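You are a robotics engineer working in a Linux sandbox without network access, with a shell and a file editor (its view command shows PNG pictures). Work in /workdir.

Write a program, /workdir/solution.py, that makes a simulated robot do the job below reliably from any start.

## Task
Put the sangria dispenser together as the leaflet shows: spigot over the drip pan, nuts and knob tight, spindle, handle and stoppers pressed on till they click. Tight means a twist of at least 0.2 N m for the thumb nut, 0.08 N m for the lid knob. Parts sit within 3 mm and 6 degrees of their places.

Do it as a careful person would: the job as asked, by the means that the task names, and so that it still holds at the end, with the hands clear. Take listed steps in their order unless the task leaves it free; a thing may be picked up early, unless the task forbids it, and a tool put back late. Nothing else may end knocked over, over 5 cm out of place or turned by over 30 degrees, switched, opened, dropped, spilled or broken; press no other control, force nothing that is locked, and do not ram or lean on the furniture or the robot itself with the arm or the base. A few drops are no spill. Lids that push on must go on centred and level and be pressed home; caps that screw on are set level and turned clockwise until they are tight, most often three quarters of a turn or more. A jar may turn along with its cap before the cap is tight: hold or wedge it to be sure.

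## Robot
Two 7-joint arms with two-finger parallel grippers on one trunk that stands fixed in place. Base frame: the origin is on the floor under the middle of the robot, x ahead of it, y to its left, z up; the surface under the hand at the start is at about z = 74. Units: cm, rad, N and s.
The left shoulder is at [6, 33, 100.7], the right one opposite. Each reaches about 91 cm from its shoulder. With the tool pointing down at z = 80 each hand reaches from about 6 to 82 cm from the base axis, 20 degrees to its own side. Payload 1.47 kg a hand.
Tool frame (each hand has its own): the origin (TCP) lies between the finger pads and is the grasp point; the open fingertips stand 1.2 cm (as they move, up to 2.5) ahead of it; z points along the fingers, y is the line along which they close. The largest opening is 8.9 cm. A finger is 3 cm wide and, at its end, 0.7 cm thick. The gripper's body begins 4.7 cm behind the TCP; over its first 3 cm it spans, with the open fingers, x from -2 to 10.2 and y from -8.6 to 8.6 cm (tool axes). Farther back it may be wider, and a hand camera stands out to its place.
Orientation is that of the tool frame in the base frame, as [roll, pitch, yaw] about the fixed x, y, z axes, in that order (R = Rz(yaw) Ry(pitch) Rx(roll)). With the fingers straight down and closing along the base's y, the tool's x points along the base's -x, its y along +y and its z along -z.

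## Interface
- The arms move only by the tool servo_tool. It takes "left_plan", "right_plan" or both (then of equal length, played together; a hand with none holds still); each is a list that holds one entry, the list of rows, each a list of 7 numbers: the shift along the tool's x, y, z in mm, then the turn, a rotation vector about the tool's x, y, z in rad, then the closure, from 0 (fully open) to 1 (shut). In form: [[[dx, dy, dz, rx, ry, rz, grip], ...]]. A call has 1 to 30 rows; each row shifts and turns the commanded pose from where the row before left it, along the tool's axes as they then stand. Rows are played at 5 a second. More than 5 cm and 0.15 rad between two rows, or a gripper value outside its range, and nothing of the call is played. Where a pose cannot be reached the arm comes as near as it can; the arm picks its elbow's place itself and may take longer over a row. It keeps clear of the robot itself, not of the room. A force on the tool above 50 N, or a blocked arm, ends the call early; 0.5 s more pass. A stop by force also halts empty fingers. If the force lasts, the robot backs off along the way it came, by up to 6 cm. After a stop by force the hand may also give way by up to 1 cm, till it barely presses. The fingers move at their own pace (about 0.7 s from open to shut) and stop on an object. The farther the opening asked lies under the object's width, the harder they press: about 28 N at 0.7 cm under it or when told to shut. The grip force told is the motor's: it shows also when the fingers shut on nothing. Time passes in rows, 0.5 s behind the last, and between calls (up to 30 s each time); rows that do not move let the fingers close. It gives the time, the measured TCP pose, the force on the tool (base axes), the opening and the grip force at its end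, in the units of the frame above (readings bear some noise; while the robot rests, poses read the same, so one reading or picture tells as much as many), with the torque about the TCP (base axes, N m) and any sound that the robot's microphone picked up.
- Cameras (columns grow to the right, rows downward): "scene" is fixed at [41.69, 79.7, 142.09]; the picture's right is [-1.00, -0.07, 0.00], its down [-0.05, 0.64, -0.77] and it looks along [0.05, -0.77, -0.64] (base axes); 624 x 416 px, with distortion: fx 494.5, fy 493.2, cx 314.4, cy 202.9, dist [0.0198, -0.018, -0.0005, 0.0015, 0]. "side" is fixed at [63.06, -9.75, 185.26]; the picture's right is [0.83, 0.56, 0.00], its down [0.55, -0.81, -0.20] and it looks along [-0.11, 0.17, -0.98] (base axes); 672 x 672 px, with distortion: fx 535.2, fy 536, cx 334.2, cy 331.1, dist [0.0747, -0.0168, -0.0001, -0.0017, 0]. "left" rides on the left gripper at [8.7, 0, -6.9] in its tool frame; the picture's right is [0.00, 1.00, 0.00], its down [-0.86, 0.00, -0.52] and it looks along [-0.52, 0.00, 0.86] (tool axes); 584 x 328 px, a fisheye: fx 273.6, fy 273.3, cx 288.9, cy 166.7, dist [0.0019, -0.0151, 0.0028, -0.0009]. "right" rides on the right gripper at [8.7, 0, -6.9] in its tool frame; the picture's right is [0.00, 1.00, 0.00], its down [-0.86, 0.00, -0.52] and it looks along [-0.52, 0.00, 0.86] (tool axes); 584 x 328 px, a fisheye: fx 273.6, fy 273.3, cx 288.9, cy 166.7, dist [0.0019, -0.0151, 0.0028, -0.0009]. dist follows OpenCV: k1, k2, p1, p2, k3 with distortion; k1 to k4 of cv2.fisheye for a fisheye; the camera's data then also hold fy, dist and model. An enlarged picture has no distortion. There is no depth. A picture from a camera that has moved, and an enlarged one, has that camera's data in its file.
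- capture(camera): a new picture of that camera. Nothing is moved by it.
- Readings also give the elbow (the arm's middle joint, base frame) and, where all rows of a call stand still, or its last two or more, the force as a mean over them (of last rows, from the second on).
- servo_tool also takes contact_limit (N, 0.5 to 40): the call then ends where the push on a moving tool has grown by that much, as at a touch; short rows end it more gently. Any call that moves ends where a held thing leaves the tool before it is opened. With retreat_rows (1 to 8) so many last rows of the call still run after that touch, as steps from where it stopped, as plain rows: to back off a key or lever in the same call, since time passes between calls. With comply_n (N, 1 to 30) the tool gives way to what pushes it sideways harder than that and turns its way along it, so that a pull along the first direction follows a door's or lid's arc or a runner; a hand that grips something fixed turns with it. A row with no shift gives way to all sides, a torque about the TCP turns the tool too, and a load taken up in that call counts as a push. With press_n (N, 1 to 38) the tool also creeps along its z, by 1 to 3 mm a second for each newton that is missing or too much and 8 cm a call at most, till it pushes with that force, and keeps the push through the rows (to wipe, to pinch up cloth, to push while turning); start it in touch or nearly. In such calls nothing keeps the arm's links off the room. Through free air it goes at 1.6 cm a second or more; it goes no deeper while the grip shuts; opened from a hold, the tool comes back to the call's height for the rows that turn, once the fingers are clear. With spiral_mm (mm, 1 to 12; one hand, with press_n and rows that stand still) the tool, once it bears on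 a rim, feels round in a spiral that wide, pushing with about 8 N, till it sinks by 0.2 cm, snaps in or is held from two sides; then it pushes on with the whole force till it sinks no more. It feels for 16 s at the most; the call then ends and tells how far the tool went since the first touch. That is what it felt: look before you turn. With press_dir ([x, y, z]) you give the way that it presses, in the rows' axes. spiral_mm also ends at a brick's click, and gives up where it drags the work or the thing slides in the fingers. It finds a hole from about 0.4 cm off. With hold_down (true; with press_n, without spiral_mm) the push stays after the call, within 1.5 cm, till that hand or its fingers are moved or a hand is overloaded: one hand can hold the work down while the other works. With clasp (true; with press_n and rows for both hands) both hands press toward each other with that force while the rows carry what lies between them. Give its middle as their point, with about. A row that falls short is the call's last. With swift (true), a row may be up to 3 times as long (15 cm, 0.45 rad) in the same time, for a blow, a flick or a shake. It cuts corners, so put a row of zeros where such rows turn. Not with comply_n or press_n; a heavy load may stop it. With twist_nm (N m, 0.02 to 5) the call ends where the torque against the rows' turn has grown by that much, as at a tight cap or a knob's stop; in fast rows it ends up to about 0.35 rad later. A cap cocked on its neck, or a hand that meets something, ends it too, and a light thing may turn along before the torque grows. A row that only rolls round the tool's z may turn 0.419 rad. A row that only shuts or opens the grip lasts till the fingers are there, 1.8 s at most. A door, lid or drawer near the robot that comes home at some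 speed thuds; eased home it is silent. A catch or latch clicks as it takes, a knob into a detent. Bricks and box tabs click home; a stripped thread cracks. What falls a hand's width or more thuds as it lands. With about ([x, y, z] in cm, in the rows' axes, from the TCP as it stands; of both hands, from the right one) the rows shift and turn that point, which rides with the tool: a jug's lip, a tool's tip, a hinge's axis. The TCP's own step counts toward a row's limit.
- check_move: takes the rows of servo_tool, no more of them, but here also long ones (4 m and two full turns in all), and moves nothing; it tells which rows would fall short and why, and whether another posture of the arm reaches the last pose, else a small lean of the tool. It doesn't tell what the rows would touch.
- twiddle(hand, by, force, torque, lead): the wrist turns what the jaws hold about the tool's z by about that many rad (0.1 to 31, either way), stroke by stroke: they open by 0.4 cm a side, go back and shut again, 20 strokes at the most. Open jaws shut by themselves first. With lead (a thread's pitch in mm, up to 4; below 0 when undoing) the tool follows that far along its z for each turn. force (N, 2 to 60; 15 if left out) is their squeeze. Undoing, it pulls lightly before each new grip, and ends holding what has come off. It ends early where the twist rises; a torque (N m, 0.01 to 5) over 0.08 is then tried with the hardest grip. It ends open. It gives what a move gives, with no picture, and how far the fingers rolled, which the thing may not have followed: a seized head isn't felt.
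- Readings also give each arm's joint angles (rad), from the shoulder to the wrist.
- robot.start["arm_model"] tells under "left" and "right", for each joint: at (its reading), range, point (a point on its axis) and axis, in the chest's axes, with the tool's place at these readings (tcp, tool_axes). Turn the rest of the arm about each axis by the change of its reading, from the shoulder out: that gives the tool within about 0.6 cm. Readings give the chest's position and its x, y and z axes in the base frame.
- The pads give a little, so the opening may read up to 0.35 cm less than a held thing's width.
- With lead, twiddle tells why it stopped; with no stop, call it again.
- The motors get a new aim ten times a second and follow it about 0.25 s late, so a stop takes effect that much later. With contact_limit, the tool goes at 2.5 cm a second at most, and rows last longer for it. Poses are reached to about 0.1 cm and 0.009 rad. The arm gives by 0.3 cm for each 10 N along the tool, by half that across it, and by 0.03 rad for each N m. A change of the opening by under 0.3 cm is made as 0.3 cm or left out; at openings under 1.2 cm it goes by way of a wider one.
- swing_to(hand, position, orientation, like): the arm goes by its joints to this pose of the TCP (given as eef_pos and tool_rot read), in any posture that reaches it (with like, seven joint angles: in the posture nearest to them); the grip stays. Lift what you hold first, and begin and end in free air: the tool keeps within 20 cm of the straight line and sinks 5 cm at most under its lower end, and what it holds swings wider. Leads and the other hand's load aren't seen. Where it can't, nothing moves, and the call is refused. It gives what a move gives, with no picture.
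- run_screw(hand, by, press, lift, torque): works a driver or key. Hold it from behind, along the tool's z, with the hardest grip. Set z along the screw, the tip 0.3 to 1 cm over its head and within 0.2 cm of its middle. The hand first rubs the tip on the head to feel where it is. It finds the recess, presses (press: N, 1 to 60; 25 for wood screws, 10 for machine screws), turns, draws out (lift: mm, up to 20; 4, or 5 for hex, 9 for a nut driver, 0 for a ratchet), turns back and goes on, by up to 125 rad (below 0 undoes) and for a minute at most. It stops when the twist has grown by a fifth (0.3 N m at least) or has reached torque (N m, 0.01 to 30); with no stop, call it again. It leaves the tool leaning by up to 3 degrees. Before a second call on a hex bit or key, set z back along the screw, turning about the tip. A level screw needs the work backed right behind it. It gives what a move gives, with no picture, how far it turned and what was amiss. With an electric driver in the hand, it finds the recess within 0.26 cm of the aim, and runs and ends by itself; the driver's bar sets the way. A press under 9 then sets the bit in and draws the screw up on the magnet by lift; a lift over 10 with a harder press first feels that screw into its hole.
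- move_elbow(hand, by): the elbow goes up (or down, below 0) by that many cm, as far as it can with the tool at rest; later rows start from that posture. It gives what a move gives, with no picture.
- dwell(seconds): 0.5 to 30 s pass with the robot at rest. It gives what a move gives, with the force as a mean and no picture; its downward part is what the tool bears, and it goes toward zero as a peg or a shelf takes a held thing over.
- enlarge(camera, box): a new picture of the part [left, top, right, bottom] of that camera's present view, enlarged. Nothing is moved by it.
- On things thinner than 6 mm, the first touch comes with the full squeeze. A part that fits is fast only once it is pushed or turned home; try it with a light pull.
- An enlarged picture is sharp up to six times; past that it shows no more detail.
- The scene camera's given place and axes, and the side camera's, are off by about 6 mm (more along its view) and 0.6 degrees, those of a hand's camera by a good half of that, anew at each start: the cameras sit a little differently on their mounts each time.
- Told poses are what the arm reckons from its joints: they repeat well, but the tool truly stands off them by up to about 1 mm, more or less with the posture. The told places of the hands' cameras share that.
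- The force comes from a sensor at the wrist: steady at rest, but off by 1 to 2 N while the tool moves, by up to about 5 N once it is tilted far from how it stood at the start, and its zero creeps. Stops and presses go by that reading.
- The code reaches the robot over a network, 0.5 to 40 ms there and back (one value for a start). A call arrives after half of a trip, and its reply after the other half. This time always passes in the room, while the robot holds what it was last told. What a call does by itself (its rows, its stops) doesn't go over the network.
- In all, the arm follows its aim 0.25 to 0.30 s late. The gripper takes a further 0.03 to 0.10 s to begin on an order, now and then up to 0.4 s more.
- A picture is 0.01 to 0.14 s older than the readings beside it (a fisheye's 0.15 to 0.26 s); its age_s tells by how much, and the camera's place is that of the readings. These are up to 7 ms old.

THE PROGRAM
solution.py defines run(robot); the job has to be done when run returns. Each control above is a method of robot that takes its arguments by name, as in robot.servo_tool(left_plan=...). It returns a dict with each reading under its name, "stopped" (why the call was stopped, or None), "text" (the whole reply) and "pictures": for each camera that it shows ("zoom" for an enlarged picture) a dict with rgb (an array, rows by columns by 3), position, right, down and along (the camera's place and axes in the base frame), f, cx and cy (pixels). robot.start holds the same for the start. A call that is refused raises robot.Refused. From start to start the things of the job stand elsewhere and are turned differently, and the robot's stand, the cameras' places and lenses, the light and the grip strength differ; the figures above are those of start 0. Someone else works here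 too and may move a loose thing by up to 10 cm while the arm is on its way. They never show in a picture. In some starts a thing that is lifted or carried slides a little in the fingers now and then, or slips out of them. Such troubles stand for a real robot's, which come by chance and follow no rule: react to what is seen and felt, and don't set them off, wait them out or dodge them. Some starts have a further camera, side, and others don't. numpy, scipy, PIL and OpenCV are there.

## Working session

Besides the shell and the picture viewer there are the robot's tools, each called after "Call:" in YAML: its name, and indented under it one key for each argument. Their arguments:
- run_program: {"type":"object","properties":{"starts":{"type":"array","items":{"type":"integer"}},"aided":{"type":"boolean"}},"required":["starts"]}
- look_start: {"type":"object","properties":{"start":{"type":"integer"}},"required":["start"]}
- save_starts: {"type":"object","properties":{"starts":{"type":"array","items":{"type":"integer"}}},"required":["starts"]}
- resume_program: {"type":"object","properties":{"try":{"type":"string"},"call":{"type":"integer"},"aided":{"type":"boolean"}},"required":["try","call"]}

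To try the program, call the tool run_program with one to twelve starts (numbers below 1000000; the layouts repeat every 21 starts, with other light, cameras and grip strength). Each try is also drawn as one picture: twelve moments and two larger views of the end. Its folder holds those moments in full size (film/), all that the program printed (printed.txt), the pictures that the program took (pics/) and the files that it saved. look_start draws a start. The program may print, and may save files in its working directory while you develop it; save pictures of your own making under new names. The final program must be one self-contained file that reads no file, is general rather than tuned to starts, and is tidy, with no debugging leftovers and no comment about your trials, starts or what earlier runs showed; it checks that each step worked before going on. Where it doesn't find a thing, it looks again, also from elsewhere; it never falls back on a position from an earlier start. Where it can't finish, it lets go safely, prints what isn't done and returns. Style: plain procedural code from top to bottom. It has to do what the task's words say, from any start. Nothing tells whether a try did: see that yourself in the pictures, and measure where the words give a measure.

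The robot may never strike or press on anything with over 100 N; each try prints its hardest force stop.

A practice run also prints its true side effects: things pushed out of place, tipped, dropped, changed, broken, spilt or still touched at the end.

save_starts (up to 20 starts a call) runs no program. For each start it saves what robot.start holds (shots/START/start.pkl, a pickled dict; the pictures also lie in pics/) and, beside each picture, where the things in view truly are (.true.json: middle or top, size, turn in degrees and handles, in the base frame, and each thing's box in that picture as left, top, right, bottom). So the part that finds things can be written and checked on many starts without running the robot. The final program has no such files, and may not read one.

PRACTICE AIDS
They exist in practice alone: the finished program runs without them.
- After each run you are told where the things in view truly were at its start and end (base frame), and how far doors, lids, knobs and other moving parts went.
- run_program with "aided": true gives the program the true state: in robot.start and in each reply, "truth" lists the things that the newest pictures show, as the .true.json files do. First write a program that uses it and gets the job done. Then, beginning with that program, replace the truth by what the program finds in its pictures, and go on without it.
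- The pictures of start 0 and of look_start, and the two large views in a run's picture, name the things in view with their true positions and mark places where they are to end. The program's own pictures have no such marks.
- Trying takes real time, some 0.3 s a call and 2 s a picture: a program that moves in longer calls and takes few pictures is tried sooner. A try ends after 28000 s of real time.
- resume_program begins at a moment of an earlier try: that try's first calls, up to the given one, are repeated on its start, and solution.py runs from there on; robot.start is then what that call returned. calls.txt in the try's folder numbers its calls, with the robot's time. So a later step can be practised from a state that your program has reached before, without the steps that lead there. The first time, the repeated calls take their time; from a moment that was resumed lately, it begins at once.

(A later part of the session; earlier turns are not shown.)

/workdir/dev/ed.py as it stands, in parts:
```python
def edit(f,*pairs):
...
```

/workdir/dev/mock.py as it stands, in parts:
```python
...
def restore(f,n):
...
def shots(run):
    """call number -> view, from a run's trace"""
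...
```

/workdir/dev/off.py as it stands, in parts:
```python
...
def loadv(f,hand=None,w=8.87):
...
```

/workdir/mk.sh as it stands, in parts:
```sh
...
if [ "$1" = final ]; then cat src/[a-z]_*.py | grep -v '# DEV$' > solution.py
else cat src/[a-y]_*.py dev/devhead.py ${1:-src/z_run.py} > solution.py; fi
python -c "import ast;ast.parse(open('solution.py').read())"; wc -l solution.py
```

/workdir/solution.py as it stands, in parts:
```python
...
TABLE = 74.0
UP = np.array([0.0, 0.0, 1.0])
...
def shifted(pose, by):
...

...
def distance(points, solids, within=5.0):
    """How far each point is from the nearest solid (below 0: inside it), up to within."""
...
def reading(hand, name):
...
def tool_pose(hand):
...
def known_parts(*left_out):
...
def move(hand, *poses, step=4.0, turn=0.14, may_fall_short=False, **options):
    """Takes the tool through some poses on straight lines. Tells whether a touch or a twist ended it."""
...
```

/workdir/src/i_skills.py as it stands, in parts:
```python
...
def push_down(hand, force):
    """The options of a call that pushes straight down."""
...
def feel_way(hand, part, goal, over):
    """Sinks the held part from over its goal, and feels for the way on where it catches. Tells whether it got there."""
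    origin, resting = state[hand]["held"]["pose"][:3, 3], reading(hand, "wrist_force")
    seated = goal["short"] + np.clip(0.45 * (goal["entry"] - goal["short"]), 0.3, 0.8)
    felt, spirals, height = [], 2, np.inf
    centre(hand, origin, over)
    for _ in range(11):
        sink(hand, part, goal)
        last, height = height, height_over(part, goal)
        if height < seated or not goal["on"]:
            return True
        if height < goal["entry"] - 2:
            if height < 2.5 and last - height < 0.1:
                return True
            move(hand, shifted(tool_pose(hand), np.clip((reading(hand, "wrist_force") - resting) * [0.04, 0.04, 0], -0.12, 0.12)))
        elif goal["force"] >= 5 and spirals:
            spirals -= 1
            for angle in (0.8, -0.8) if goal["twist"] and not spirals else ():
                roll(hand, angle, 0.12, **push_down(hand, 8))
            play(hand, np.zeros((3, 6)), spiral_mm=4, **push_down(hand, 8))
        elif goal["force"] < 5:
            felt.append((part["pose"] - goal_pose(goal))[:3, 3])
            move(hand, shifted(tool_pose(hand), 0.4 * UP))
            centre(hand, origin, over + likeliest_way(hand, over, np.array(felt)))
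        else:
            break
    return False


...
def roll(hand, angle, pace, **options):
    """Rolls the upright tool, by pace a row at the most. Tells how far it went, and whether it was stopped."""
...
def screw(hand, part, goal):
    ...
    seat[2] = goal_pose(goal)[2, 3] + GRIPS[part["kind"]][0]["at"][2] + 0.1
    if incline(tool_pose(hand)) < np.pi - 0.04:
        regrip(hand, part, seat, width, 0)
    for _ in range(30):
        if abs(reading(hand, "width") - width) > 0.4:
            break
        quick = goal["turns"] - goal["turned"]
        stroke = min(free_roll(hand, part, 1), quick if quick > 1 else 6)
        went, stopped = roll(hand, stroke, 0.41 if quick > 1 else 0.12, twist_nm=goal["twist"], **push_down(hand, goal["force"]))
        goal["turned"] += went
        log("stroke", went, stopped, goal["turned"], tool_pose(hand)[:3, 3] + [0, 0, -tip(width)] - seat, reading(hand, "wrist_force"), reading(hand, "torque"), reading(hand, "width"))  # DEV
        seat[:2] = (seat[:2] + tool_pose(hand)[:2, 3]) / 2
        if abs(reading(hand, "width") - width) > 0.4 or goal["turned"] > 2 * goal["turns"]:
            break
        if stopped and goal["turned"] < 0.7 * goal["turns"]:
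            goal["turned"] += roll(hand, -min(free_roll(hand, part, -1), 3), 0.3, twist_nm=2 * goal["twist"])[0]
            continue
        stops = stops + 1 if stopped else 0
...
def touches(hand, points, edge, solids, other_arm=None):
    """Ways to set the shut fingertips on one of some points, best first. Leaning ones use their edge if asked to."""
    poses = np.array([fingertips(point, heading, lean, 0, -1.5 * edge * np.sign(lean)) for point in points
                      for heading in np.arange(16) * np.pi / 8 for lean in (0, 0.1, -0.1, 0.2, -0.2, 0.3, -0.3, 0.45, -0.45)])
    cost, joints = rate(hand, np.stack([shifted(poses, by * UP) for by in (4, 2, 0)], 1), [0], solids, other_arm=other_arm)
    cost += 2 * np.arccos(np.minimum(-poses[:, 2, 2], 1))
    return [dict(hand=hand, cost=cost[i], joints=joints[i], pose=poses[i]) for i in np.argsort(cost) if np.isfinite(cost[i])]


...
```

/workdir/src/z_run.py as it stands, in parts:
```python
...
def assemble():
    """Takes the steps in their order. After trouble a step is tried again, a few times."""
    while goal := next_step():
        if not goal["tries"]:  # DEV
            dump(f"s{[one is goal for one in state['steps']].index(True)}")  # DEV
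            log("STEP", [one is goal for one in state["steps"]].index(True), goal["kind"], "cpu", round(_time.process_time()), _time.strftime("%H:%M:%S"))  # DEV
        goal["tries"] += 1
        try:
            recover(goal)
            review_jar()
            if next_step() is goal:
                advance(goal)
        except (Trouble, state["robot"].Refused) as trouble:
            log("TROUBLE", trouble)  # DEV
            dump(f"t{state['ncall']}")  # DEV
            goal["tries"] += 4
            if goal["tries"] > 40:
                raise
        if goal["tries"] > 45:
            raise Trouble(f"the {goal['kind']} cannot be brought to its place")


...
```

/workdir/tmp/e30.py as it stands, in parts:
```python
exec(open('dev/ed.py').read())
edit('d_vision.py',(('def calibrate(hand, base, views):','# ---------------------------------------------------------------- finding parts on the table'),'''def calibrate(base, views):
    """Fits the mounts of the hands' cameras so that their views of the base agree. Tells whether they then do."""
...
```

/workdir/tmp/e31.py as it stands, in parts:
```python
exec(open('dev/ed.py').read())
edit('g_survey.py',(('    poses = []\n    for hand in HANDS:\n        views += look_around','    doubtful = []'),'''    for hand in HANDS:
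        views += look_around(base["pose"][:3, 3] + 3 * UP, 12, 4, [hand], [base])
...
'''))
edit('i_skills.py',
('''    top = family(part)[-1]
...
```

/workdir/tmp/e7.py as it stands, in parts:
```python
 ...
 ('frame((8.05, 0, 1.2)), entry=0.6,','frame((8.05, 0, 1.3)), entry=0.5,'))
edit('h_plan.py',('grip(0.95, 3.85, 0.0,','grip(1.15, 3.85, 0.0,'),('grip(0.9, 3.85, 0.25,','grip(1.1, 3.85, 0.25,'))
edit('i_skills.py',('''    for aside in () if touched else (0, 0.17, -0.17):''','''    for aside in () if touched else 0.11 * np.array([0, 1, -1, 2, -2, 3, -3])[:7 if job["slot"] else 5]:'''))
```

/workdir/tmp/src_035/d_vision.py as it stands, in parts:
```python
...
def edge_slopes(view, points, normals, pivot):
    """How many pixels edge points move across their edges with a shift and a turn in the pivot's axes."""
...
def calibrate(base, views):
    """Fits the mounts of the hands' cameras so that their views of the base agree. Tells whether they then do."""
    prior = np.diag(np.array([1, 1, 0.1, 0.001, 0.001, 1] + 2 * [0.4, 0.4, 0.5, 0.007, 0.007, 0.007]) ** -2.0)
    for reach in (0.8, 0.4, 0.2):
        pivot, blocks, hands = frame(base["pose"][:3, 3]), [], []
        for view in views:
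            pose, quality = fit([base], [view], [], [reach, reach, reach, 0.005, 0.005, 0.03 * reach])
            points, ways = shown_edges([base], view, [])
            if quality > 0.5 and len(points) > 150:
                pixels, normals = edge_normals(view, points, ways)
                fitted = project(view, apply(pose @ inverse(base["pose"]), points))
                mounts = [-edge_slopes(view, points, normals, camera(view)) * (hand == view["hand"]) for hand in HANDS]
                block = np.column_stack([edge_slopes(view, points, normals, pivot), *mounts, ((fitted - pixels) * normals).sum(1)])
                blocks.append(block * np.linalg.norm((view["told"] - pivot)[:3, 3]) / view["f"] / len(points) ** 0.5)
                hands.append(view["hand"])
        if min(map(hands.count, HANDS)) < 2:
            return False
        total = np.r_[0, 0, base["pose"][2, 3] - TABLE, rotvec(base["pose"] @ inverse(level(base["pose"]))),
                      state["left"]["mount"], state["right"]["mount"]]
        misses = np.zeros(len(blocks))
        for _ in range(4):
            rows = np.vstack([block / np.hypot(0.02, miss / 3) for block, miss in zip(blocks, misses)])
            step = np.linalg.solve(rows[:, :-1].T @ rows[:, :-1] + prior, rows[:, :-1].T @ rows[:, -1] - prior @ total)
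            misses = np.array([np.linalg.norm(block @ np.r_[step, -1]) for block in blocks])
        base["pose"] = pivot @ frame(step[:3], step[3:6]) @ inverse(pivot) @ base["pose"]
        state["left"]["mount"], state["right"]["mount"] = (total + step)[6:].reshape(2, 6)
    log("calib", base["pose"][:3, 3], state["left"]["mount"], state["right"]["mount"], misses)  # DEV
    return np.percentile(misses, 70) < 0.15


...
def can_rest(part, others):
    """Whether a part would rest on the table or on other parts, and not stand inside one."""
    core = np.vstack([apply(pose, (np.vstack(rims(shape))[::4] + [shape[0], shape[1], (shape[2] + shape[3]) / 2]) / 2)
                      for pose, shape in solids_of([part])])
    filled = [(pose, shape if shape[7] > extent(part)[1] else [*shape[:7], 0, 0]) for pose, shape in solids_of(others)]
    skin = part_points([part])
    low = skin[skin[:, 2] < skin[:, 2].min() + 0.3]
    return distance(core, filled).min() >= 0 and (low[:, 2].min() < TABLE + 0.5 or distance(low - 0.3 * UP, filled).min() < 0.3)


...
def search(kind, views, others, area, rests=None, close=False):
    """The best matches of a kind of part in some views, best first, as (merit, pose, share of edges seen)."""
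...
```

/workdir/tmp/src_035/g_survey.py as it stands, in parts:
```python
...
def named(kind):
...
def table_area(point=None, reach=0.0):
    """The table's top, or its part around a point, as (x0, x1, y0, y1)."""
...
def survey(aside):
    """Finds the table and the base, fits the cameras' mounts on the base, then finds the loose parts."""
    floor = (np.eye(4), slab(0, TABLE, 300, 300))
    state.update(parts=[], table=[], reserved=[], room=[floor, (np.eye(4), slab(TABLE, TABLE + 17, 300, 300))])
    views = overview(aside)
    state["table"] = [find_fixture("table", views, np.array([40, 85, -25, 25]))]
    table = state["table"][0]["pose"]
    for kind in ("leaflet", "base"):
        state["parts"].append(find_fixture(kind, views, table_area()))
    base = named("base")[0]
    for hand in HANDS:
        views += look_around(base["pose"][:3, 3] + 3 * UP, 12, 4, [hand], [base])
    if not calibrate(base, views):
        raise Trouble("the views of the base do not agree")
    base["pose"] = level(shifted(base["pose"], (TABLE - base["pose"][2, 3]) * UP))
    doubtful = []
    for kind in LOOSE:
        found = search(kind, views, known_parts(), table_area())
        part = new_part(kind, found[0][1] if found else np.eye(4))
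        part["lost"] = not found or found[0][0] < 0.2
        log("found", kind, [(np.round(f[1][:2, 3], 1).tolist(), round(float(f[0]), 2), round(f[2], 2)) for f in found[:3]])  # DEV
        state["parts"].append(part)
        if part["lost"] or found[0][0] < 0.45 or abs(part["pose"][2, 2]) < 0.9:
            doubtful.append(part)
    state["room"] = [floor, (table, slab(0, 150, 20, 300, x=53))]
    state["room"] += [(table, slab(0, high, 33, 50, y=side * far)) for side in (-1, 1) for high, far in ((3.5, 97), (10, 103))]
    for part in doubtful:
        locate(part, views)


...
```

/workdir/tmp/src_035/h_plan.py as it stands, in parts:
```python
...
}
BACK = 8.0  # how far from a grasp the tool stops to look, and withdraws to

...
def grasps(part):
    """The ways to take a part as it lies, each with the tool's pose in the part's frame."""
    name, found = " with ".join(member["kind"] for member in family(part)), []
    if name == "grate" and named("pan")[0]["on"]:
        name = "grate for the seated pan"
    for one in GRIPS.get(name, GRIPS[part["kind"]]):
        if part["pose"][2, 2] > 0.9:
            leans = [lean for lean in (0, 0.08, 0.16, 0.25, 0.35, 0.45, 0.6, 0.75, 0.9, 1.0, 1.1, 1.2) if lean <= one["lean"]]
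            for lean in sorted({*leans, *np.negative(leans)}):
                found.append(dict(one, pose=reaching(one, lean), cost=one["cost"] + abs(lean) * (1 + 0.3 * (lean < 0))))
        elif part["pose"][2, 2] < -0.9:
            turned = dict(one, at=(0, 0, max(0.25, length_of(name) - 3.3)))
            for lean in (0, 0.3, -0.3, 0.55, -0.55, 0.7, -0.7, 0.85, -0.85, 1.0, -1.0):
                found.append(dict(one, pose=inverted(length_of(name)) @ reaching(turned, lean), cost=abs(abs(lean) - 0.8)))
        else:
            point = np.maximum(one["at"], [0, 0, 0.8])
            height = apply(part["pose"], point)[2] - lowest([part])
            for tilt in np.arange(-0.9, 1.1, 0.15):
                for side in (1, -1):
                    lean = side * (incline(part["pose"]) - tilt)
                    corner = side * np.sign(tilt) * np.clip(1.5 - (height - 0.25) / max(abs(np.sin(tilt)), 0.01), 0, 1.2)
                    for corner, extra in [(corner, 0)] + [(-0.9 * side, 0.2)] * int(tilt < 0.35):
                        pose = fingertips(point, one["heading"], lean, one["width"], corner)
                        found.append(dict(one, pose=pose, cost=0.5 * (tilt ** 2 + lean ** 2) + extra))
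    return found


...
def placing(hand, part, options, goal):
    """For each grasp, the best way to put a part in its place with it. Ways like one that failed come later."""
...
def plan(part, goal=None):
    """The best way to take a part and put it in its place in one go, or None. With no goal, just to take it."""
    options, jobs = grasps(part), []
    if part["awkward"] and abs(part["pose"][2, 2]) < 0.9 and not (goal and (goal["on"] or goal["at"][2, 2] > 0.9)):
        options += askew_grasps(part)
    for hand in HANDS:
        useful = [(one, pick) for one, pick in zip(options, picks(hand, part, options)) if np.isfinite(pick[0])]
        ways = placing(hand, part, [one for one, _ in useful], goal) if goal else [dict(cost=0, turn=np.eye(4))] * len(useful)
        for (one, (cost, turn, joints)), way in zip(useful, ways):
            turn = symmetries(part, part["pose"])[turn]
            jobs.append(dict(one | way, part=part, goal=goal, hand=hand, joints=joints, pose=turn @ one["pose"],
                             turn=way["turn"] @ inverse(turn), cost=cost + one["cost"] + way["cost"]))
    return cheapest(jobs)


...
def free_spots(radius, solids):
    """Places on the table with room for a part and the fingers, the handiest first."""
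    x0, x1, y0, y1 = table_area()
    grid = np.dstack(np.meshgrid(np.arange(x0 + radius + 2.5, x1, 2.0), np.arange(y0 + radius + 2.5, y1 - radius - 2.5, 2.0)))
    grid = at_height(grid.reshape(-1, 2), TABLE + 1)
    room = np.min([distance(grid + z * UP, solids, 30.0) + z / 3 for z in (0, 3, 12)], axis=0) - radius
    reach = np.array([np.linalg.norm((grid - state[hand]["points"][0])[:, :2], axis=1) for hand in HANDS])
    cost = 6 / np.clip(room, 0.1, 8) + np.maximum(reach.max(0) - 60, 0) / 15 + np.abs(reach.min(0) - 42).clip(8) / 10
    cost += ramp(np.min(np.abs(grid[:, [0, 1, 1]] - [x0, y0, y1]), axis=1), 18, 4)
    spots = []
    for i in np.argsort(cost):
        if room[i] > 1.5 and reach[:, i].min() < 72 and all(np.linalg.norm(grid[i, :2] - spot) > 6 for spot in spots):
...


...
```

```bash
cd /workdir && export OMP_NUM_THREADS=1 OPENBLAS_NUM_THREADS=1 && python - <<'E'
exec(open('dev/ed.py').read())
edit('d_vision.py',
('''                block = np.column_stack([edge_slopes(view, points, normals, pivot), *mounts, ((fitted - pixels) * normals).sum(1)])
''','''                moved = ((fitted - pixels) * normals).sum(1)
                block = np.column_stack([edge_slopes(view, points, normals, pivot), *mounts, moved])
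'''),
('''    return distance(core, filled).min() >= 0 and (low[:, 2].min() < TABLE + 0.5 or distance(low - 0.3 * UP, filled).min() < 0.3)
''','''    borne = low[:, 2].min() < TABLE + 0.5 or distance(low - 0.3 * UP, filled).min() < 0.3
    return borne and distance(core, filled).min() >= 0
'''))
edit('g_survey.py',('''y=side * far)) for side in (-1, 1) for high''','''y=side * far))
                      for side in (-1, 1) for high'''))
edit('h_plan.py',
('''            leans = [lean for lean in (0, 0.08, 0.16, 0.25, 0.35, 0.45, 0.6, 0.75, 0.9, 1.0, 1.1, 1.2) if lean <= one["lean"]]
''','''            leans = [lean for lean in LEANS if lean <= one["lean"]]
'''),
('''BACK = 8.0''','''LEANS = (0, 0.08, 0.16, 0.25, 0.35, 0.45, 0.6, 0.75, 0.9, 1.0, 1.1, 1.2)
BACK = 8.0'''),
('''        ways = placing(hand, part, [one for one, _ in useful], goal) if goal else [dict(cost=0, turn=np.eye(4))] * len(useful)
''','''        ways = [dict(cost=0, turn=np.eye(4))] * len(useful)
        if goal:
            ways = placing(hand, part, [one for one, _ in useful], goal)
'''),
('''    grid = np.dstack(np.meshgrid(np.arange(x0 + radius + 2.5, x1, 2.0), np.arange(y0 + radius + 2.5, y1 - radius - 2.5, 2.0)))
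''','''    margin = radius + 2.5
    grid = np.dstack(np.meshgrid(np.arange(x0 + margin, x1, 2.0), np.arange(y0 + margin, y1 - margin, 2.0)))
'''))
edit('i_skills.py',
('''            move(hand, shifted(tool_pose(hand), np.clip((reading(hand, "wrist_force") - resting) * [0.04, 0.04, 0], -0.12, 0.12)))
''','''            push = reading(hand, "wrist_force") - resting
            move(hand, shifted(tool_pose(hand), np.clip(push * [0.04, 0.04, 0], -0.12, 0.12)))
'''),
('''        went, stopped = roll(hand, stroke, 0.41 if quick > 1 else 0.12, twist_nm=goal["twist"], **push_down(hand, goal["force"]))
''','''        pace = 0.41 if quick > 1 else 0.12
        went, stopped = roll(hand, stroke, pace, twist_nm=goal["twist"], **push_down(hand, goal["force"]))
'''),
('''                      for heading in np.arange(16) * np.pi / 8 for lean in (0, 0.1,''','''                      for heading in np.arange(16) * np.pi / 8
                      for lean in (0, 0.1,'''))
edit('z_run.py',('''            if goal["tries"] > 40:
                raise
''','''            if goal["tries"] > 40:
                raise
            print(f"Trying again: {trouble}.")
'''))
E
./mk.sh final && awk 'length>125{print NR": "length}' solution.py; rm -rf tmp/src_037; cp -r src tmp/src_037; cp solution.py tmp/final_037.py
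timeout 100 python tmp/p2.py 8 & cat > tmp/q1.py <<'E'
exec(open('dev/mock.py').read())
VERBOSE=True
run='runs/035_start102';restore(run+'/s0.pkl',102);sh=shots(run);views=[loadv(*sh[k]) for k in sorted(sh)[:16]]
b=named('base')[0];print(calibrate(b,views))
p=named('pan')[0];print(can_rest(p,known_parts(p)),[ (np.round(f[1][:3,3],1),round(f[2],2)) for f in search('pan',views,known_parts(p),table_area())[:1]])
E
timeout 100 python tmp/q1.py | cut -c1-200; wait
```

```text
2258 solution.py
calib [59.743 -3.899 73.82 ] [ 0.129 -0.043 -0.304 -0.006 -0.001 -0.002] [-0.049  0.024  0.068  0.003  0.    -0.003] [0.03  0.022 0.021 0.017 0.011 0.06  0.02  0.027 0.009 0.018 0.057 0.047]
True
True [(array([ 41.4, -22.4,  74. ]), 0.73)]
8 (lid 2s) 31
```

```bash
cd /workdir && cmp solution.py tmp/final_037.py && wc -l solution.py && python -m py_compile solution.py && echo ok
```

```text
2258 solution.py
ok
```

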